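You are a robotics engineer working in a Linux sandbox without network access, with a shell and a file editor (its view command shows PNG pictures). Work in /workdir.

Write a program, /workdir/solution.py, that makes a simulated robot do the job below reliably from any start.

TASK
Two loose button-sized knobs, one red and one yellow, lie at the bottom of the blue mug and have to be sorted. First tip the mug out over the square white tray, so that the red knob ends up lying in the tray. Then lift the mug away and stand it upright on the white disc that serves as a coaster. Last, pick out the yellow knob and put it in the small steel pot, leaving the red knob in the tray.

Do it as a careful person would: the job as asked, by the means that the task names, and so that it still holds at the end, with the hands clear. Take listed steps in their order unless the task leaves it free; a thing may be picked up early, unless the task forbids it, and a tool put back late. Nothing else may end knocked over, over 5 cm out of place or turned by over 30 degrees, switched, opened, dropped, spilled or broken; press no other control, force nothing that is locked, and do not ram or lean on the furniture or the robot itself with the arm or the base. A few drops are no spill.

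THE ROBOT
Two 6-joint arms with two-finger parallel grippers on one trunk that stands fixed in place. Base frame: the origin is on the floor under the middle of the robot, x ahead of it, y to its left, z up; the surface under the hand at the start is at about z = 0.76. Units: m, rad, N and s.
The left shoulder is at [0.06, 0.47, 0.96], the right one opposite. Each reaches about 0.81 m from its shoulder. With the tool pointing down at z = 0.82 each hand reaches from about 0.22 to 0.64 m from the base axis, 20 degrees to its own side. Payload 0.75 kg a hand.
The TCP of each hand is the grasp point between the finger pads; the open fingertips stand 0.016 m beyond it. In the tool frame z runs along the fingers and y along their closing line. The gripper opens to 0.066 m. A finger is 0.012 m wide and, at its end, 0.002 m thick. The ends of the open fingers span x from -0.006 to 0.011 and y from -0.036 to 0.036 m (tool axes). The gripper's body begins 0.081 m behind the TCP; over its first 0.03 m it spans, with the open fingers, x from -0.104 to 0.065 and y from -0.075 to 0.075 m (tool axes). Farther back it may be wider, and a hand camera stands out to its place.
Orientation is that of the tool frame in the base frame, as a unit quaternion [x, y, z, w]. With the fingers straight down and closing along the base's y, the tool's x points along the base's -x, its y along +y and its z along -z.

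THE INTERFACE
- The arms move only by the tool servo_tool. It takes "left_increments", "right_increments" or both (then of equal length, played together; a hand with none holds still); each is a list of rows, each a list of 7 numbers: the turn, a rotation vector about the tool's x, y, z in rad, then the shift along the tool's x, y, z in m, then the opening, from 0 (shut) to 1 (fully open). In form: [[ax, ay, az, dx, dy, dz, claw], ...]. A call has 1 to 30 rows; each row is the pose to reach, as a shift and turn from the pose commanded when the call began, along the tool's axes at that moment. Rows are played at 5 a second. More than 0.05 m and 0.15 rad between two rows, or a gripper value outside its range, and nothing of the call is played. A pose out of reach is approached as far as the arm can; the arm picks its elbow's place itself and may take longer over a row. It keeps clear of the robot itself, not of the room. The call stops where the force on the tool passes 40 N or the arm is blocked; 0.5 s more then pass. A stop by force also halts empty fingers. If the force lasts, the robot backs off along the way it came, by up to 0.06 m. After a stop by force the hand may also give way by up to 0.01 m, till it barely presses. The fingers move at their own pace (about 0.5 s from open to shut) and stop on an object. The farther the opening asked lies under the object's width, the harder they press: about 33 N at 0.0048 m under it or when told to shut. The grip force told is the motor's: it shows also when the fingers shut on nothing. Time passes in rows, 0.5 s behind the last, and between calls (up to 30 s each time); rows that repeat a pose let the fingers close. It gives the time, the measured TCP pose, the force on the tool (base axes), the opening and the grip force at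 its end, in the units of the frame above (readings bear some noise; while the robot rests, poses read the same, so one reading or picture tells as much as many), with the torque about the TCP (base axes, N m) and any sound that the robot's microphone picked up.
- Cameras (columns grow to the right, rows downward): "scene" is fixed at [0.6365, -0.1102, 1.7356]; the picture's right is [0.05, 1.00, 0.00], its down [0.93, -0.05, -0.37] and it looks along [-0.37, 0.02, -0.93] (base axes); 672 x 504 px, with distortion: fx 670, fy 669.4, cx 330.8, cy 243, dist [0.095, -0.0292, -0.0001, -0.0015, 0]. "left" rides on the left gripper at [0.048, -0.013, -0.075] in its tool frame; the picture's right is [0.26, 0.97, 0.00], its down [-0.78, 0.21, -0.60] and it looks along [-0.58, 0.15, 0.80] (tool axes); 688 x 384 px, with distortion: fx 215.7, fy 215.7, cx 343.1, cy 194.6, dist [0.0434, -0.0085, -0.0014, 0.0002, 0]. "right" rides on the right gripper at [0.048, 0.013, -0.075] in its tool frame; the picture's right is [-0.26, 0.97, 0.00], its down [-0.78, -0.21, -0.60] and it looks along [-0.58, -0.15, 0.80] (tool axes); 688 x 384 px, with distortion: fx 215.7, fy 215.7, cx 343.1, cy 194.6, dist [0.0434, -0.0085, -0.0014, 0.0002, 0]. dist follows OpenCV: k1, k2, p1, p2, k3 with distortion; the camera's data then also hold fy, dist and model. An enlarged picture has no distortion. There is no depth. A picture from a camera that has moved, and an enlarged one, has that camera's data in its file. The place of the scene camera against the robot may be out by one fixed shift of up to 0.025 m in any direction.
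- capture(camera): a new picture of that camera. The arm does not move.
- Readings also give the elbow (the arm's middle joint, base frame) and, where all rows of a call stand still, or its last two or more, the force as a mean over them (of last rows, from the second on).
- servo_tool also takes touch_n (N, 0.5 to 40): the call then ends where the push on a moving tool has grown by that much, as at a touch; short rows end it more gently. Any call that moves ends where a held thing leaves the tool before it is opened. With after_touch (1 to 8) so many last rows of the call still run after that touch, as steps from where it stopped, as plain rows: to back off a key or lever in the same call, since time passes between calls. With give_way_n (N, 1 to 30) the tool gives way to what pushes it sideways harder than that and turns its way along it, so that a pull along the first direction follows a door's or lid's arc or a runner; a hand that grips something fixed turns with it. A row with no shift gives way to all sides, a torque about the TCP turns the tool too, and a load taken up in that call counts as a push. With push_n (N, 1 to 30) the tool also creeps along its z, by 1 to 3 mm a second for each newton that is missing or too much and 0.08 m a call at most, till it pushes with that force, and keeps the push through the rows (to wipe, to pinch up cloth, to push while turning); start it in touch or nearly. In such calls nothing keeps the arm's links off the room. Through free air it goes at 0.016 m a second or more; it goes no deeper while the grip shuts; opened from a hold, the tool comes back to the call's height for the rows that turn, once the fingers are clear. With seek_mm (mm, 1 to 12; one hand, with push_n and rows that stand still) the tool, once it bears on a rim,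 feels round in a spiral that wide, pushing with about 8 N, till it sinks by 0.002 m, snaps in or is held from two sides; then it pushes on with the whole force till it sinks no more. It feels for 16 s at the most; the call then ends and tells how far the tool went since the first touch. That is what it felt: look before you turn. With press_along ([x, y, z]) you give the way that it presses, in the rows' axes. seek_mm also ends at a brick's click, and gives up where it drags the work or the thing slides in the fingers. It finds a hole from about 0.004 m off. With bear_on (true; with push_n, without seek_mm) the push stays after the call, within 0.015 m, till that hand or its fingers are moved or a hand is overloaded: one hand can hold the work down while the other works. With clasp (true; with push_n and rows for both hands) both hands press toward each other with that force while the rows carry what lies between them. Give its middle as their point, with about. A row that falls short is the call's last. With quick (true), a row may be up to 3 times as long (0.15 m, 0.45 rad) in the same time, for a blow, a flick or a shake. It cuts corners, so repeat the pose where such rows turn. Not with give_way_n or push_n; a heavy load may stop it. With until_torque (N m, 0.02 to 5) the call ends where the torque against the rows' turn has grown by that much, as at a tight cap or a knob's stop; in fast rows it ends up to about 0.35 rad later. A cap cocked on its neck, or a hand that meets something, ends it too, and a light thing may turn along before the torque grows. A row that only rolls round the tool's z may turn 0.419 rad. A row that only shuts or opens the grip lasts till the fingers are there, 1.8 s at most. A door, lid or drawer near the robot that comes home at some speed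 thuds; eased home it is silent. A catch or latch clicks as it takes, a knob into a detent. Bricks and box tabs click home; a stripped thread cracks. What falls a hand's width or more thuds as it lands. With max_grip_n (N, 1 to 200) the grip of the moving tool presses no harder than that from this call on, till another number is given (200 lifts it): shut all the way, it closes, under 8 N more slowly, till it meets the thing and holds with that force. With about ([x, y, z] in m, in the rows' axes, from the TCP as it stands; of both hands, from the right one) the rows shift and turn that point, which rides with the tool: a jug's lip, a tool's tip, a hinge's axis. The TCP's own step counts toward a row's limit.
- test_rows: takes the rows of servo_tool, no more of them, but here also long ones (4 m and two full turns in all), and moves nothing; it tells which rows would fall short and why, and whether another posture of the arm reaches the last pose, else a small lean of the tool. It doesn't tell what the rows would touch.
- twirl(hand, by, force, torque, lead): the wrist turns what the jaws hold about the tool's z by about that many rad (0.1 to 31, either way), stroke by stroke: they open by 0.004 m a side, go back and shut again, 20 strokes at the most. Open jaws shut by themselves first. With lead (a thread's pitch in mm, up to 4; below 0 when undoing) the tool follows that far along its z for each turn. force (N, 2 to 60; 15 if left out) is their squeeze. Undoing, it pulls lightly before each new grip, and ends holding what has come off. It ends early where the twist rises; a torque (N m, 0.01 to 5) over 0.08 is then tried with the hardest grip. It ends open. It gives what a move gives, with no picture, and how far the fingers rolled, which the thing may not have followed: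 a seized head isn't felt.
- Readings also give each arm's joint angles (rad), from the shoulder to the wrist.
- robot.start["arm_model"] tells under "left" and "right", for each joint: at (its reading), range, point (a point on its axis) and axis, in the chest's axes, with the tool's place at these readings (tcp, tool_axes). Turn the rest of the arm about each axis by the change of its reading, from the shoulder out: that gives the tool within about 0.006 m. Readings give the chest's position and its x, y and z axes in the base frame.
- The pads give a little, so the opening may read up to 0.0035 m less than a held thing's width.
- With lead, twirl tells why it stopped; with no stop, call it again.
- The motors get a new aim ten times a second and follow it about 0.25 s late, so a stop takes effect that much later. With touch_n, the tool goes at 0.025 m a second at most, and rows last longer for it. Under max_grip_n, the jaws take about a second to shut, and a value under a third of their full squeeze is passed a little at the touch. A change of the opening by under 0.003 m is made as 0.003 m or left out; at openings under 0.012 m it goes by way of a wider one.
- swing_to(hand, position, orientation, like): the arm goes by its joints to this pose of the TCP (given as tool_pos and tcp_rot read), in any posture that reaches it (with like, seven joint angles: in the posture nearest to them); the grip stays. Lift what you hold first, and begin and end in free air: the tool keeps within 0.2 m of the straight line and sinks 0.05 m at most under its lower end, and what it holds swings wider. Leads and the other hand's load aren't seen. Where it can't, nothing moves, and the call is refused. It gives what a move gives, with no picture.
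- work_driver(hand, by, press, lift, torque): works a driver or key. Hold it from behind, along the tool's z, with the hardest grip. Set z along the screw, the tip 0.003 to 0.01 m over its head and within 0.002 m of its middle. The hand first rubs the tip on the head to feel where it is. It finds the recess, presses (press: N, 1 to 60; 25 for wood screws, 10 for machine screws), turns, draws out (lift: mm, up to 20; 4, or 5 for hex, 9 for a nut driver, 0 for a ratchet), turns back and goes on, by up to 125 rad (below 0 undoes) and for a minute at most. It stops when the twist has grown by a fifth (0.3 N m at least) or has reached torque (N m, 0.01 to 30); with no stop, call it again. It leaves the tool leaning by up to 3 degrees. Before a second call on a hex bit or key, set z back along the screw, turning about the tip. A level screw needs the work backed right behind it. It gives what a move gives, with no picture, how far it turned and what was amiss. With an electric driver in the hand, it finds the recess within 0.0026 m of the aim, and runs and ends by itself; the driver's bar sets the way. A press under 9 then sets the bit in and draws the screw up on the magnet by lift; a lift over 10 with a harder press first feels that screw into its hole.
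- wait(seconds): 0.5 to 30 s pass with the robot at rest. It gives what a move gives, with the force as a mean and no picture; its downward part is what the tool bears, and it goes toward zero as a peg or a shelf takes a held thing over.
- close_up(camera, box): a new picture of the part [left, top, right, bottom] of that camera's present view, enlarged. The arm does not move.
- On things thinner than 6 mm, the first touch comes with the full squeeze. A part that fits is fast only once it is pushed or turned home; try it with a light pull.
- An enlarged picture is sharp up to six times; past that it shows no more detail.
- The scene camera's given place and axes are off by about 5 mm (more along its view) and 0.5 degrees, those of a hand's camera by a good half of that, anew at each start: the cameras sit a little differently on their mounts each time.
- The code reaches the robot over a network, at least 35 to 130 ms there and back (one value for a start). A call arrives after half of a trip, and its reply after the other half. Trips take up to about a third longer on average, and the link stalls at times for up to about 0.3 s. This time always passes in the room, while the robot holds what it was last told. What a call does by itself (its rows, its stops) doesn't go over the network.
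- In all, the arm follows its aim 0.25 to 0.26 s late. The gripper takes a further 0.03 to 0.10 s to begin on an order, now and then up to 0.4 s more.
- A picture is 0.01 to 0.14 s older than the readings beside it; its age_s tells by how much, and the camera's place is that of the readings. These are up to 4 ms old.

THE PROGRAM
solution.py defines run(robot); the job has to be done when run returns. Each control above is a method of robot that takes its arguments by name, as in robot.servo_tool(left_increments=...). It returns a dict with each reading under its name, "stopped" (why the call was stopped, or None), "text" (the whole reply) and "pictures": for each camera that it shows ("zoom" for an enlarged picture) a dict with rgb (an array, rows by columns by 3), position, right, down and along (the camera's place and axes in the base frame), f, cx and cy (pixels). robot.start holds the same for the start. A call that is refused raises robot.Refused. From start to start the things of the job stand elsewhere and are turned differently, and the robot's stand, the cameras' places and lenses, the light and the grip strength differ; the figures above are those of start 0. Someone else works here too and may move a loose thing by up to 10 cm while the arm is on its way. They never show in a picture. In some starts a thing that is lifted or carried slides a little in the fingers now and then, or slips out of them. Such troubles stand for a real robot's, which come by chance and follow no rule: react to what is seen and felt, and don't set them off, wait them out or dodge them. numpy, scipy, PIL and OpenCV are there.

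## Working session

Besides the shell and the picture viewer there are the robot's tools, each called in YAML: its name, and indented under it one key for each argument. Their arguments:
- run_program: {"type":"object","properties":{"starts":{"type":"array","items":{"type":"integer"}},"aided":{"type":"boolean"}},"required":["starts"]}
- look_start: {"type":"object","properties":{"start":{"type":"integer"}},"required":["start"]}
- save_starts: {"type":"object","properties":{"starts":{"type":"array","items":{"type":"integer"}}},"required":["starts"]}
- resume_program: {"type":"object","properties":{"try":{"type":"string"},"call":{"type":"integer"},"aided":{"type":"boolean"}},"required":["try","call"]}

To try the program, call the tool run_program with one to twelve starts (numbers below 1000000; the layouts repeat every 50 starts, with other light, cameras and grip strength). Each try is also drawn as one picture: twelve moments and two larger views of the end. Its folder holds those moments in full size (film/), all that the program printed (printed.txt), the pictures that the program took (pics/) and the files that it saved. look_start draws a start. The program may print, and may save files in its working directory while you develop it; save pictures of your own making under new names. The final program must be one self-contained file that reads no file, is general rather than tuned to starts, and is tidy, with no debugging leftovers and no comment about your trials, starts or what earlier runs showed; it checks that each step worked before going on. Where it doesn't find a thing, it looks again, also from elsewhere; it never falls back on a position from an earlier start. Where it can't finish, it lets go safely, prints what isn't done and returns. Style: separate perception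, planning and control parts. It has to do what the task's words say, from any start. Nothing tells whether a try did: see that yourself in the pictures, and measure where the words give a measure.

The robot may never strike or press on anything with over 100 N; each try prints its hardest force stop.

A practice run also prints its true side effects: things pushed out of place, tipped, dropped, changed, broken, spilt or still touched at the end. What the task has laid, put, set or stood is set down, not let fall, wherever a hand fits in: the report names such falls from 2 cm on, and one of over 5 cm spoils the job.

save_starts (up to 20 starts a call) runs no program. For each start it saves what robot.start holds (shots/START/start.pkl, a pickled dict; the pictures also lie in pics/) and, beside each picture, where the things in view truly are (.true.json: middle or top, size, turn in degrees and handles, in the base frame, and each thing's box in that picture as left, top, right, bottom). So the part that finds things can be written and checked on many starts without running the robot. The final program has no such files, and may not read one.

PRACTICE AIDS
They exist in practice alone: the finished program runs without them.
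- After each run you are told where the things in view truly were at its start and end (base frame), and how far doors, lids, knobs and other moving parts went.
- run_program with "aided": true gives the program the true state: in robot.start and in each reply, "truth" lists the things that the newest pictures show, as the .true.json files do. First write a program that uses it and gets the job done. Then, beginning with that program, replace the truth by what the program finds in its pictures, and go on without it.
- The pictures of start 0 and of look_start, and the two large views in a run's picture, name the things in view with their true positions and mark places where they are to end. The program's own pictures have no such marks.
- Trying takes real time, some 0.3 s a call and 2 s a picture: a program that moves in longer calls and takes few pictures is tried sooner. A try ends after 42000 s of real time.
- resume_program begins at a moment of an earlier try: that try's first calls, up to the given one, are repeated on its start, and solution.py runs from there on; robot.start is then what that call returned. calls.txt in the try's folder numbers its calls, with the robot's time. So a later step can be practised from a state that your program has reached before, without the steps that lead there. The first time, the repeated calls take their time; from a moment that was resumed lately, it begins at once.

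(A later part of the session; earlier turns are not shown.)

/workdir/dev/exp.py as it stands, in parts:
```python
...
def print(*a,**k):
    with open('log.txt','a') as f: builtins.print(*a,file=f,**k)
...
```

View /workdir/runs/048_start30/film.png

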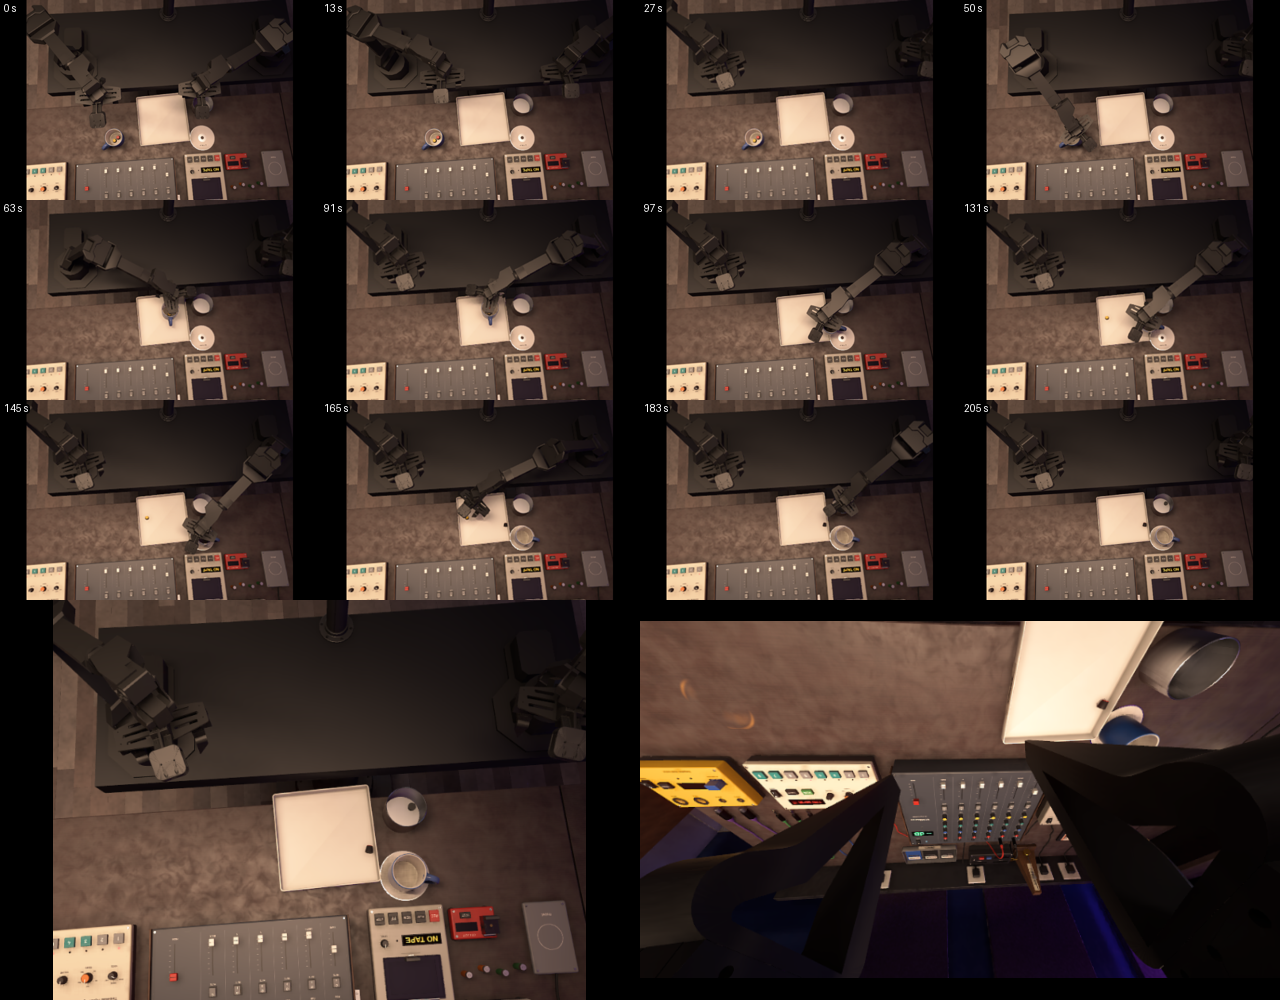

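View /workdir/runs/048_start36/film.png

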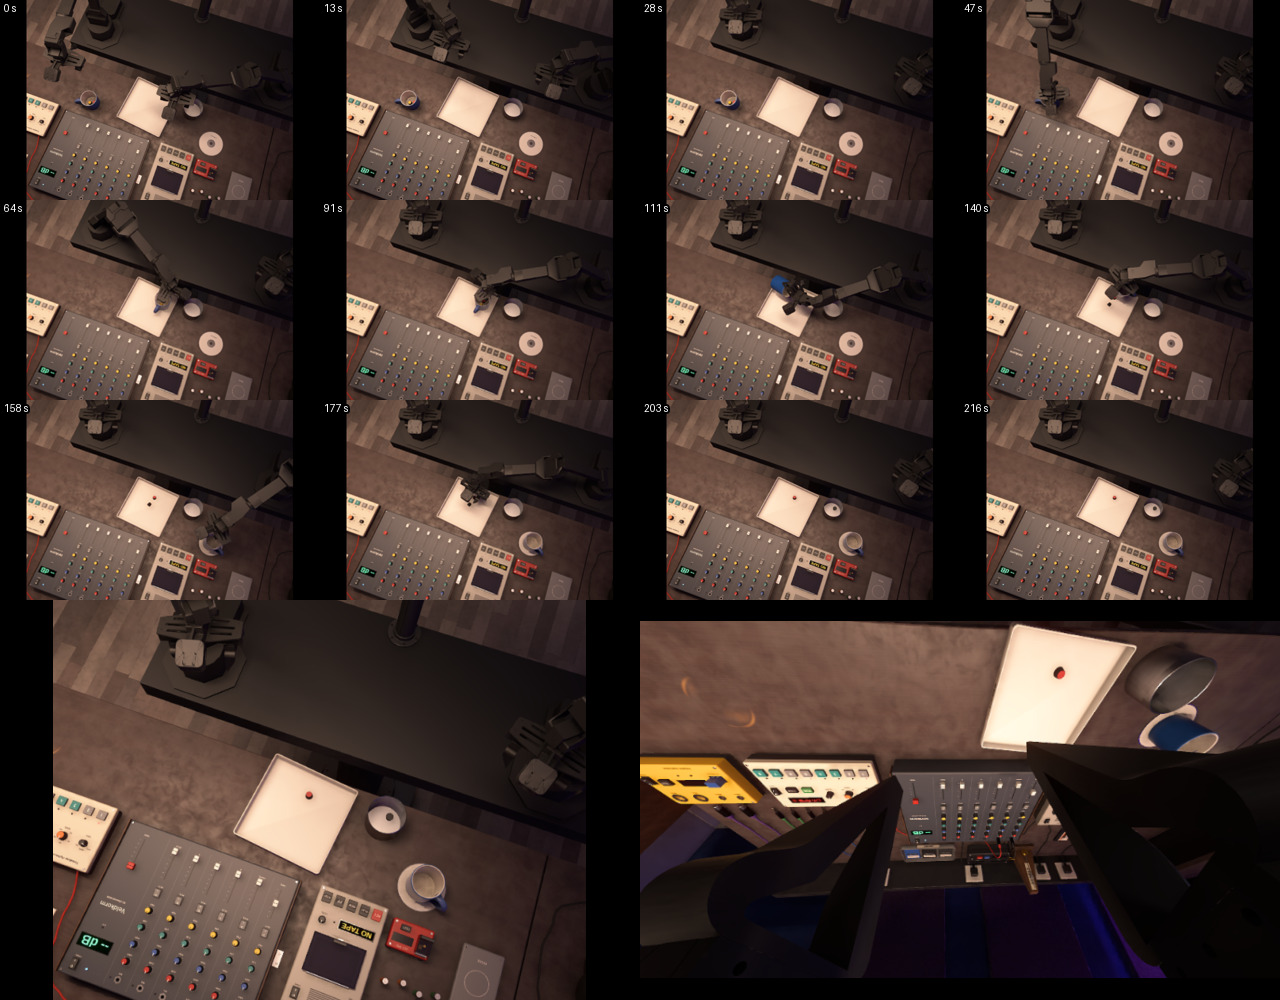

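```bash
cd /workdir && for s in 30 31 32 33 34 35 36 37 38 39; do echo "== $s: $(cat runs/048_start$s/printed.txt | head -5)"; done; ls runs/048_start30; ls runs/048_start30/pics | tail -14; ls runs/048_start36/pics | tail -14; tail -16 runs/048_start30/calls.txt | cut -c1-150
```

```text
== 30: 
== 31: 
== 32: 
== 33: 
== 34: 
== 35: 
== 36: 
== 37: 
== 38: Trying again: the knobs don't both show in the tray.
== 39: 
calls.txt
film
film.png
pics
printed.txt
solution.py
141_left.json
141_left.png
142_zoom.json
142_zoom.png
143_scene.json
143_scene.png
144_zoom.json
144_zoom.png
146_left.json
146_left.png
148_left.json
148_left.png
149_zoom.json
149_zoom.png
140_left.json
140_left.png
141_zoom.json
141_zoom.png
142_scene.json
142_scene.png
143_zoom.json
143_zoom.png
145_left.json
145_left.png
147_left.json
147_left.png
148_zoom.json
148_zoom.png
114 184.8 s servo_tool
115 186.8 s servo_tool
116 191.5 s servo_tool
117 191.6 s capture
118 191.9 s capture
119 192.2 s close_up
120 192.5 s capture
121 193.0 s close_up
122 193.2 s capture
123 193.5 s close_up
124 197.5 s servo_tool
125 197.6 s capture
126 200.0 s servo_tool
127 200.1 s capture
128 200.5 s close_up
129 205.1 s servo_tool
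```

```bash
cd /workdir && python3 - <<'EOF'
from PIL import Image, ImageDraw
import glob
rows=[]
W,H=300,220
starts=[30,31,32,33,34,35,36,37,38,39]
sheet=Image.new('RGB',(W*4,H*5))
for k,s in enumerate(starts):
    z=sorted(glob.glob(f'runs/048_start{s}/pics/*_zoom.png'))
    for j,f in enumerate([z[-3],z[-1]]):
        im=Image.open(f).convert('RGB'); im.thumbnail((W,H))
        d=ImageDraw.Draw(im); d.text((3,3),f'{s} '+f.split('/')[-1],fill=(0,255,0))
        sheet.paste(im,((k%2*2+j)*W,(k//2)*H))
sheet.save('/tmp/ends.png')
EOF
```

```text
(no output)
```

View /tmp/ends.png

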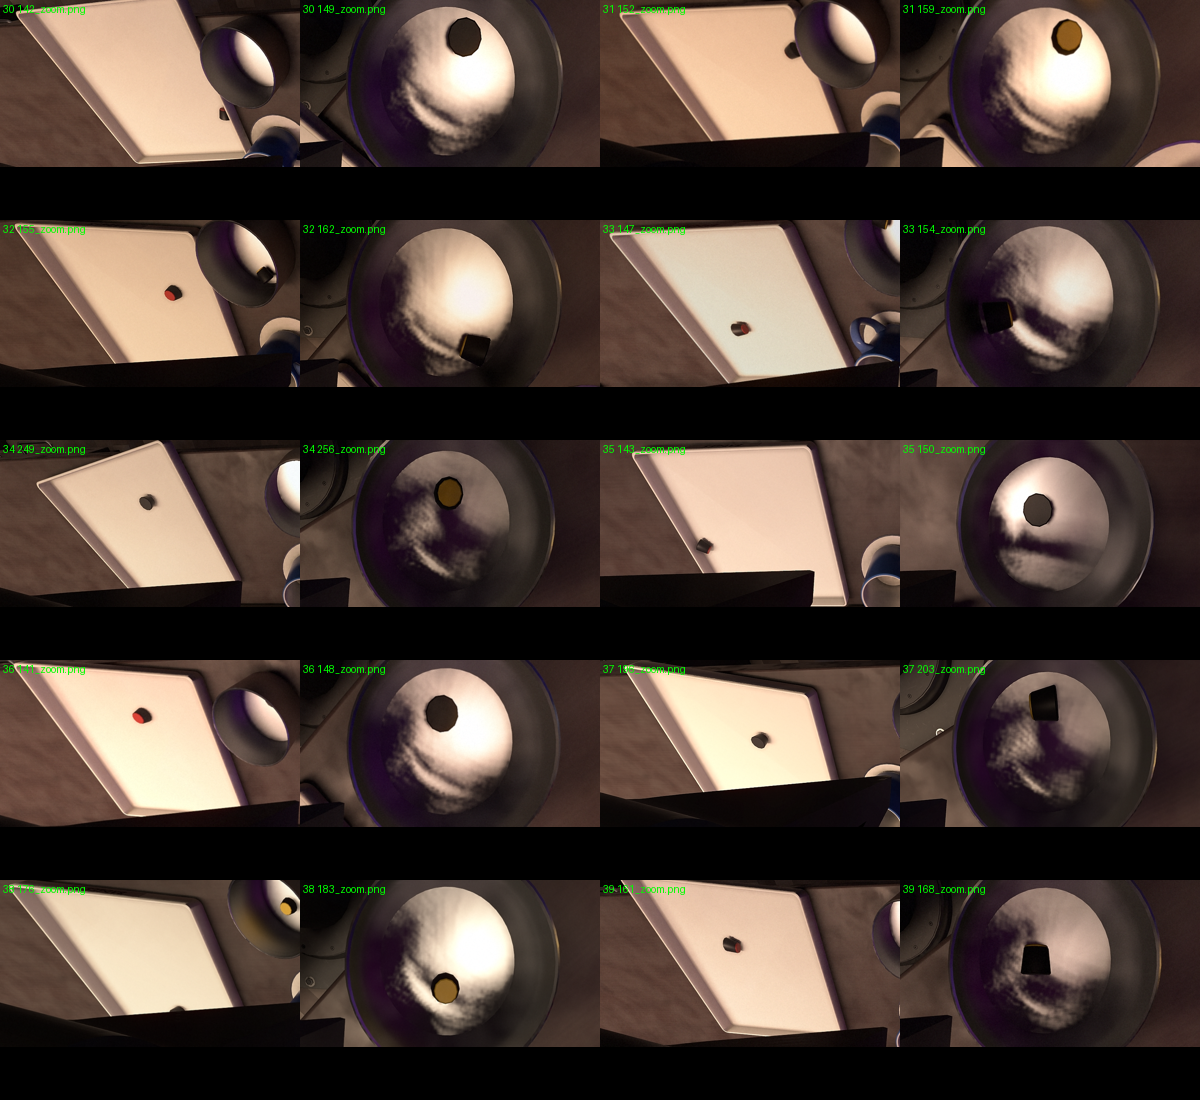

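View /workdir/runs/048_start34/film.png

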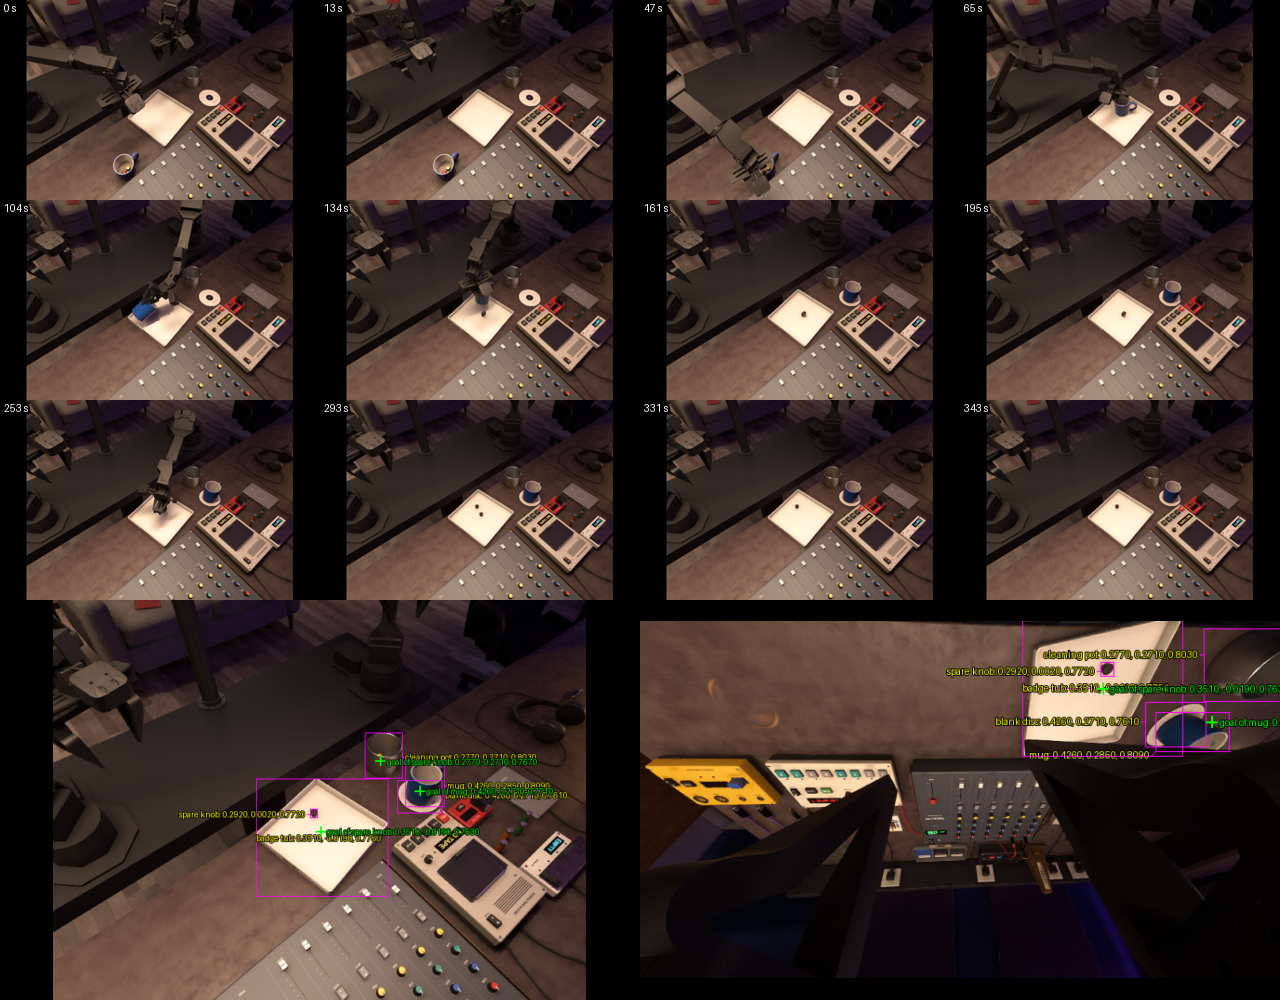

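View /workdir/runs/048_start38/film.png

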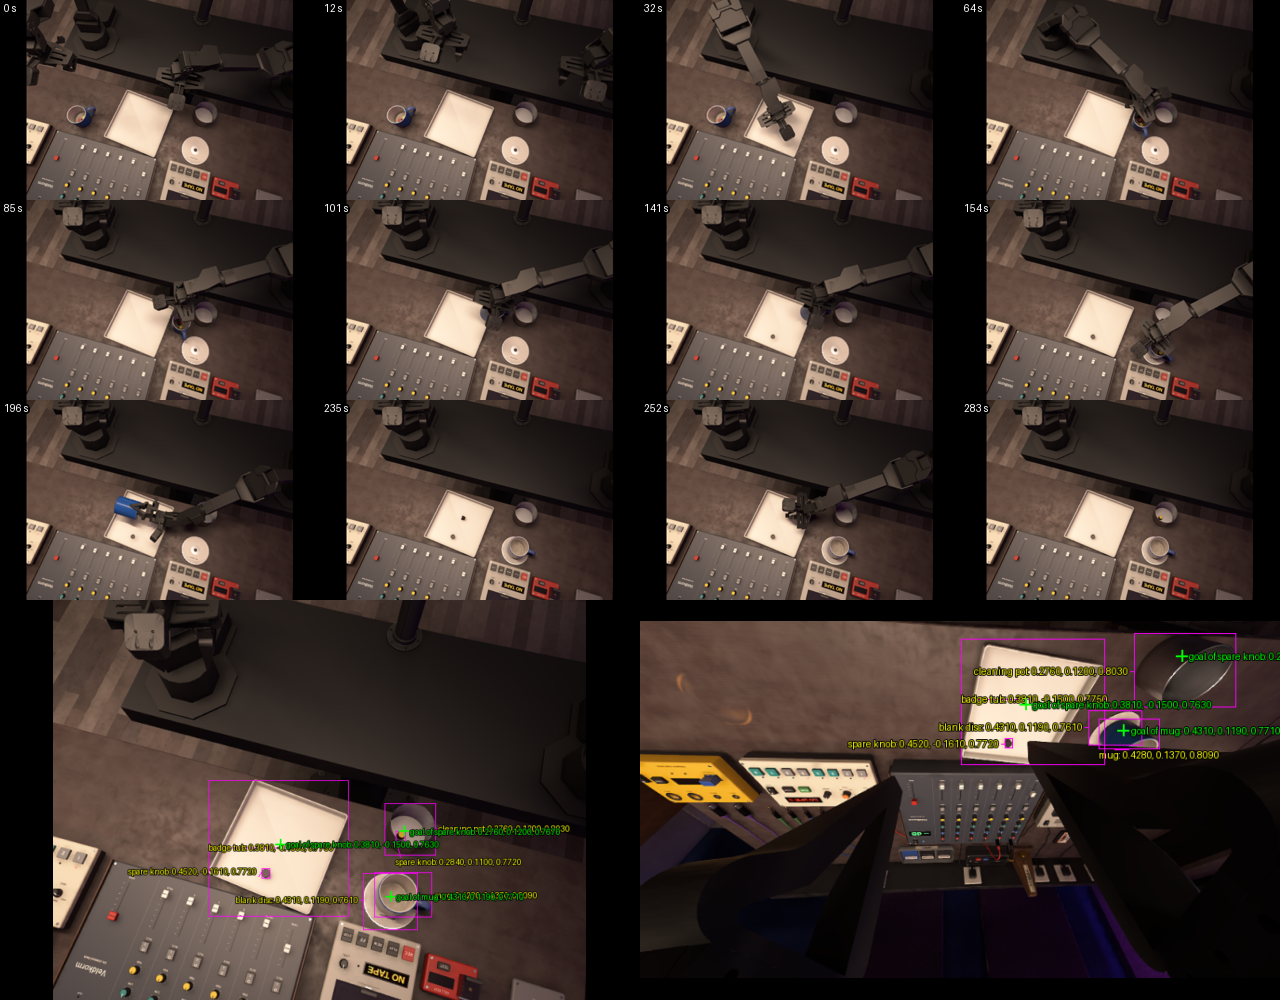

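View /workdir/runs/048_start37/film.png

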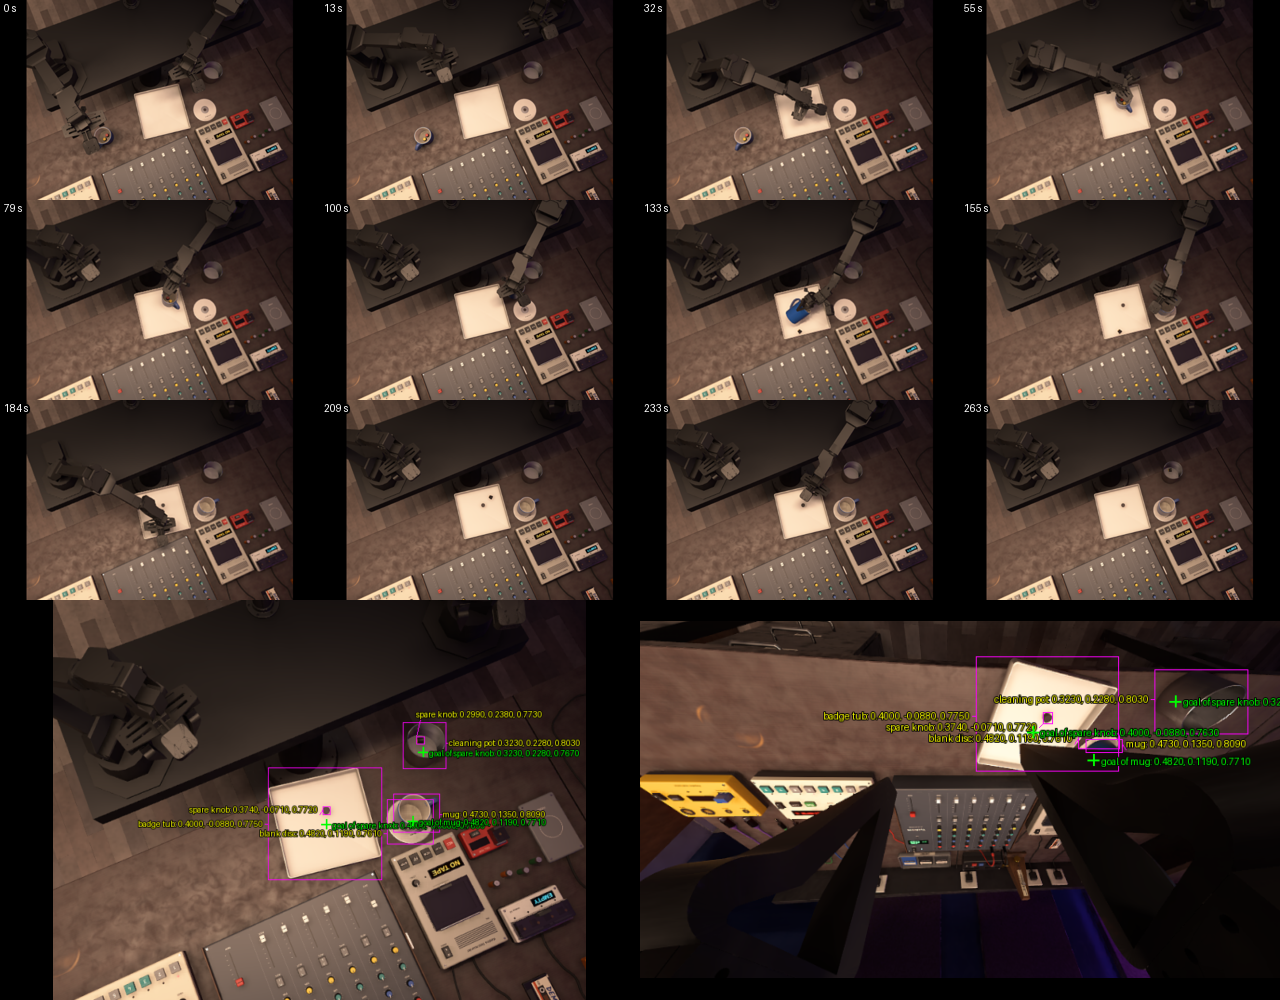

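```bash
cd /workdir && python3 - <<'EOF'
from PIL import Image, ImageDraw
import glob, numpy as np, cv2
sheet=Image.new('RGB',(1200,600))
for r,s in enumerate([30,35]):
    z=sorted(glob.glob(f'runs/048_start{s}/pics/*_zoom.png'))
    print(s,[f.split('/')[-1] for f in z])
    for j,f in enumerate(z[-4:-1]+[z[-8]]):
        im=Image.open(f).convert('RGB'); im.thumbnail((300,300))
        ImageDraw.Draw(im).text((3,3),f'{s} '+f.split('/')[-1],fill=(0,255,0))
        sheet.paste(im,(j*300,r*300))
sheet.save('/tmp/e2.png')
a=Image.open('runs/048_start30/pics/142_zoom.png').convert('RGB'); print(a.size)
w,h=a.size; c=a.crop((int(w*.68),int(h*.55),int(w*.82),int(h*.8))).resize((480,480),Image.BICUBIC)
b=Image.open('runs/048_start35/pics/143_zoom.png').convert('RGB'); w,h=b.size
d=b.crop((int(w*.28),int(h*.51),int(w*.42),int(h*.76))).resize((480,480),Image.BICUBIC)
o=Image.new('RGB',(1200,1080)); o.paste(sheet,(0,0)); o.paste(c,(0,600)); o.paste(d,(500,600)); o.save('/tmp/e2.png')
EOF
```

```text
30 ['091_zoom.png', '110_zoom.png', '112_zoom.png', '114_zoom.png', '120_zoom.png', '140_zoom.png', '142_zoom.png', '144_zoom.png', '149_zoom.png']
35 ['092_zoom.png', '110_zoom.png', '112_zoom.png', '114_zoom.png', '120_zoom.png', '141_zoom.png', '143_zoom.png', '145_zoom.png', '150_zoom.png']
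(688, 382)
```

View /tmp/e2.png

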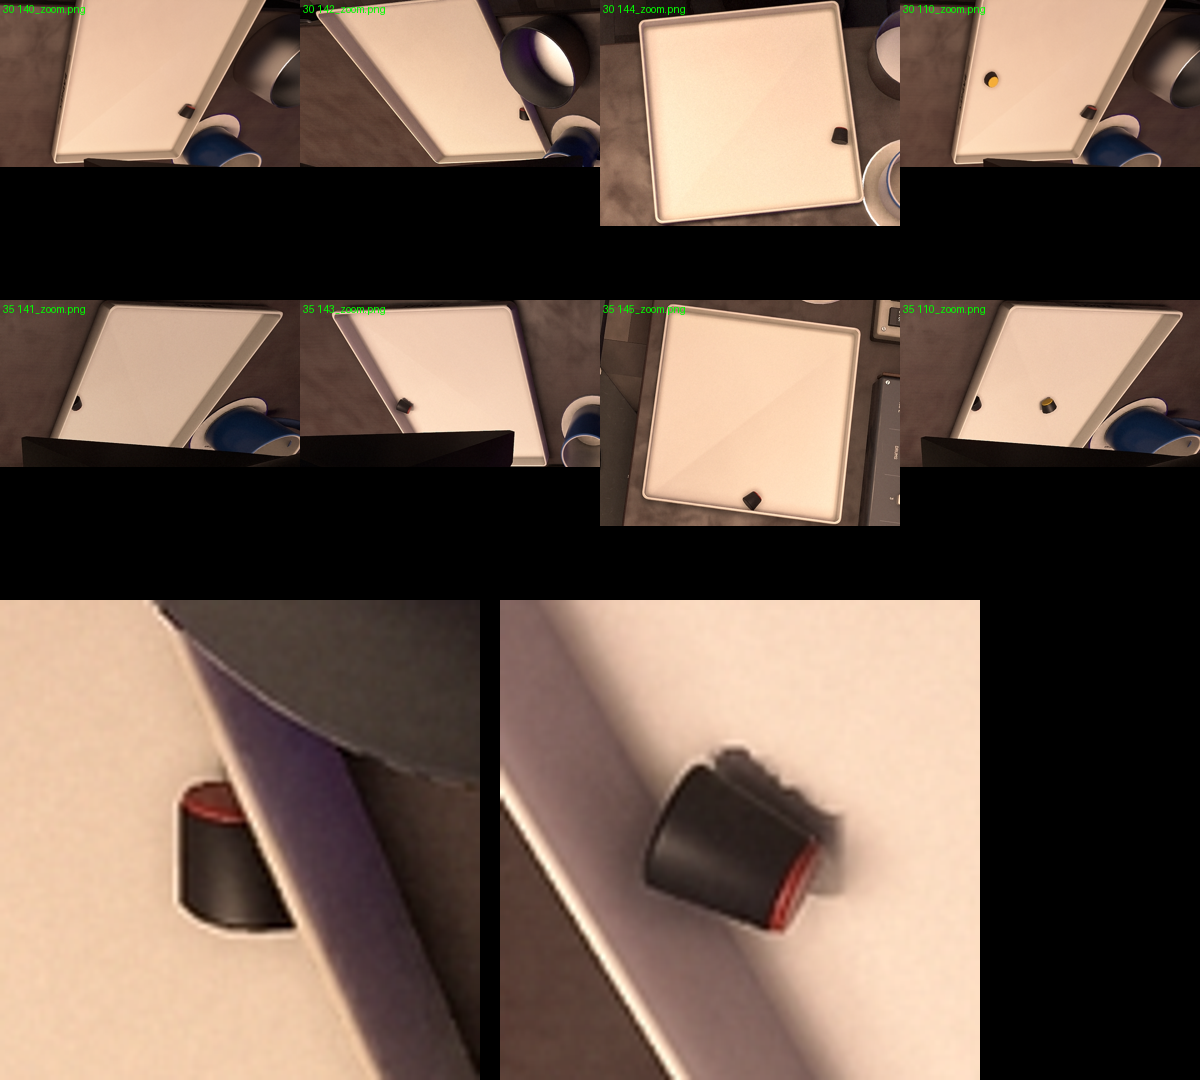

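```bash
cd /workdir && cmp solution.py dev/final_v2.py && echo same
```

```text
same
```

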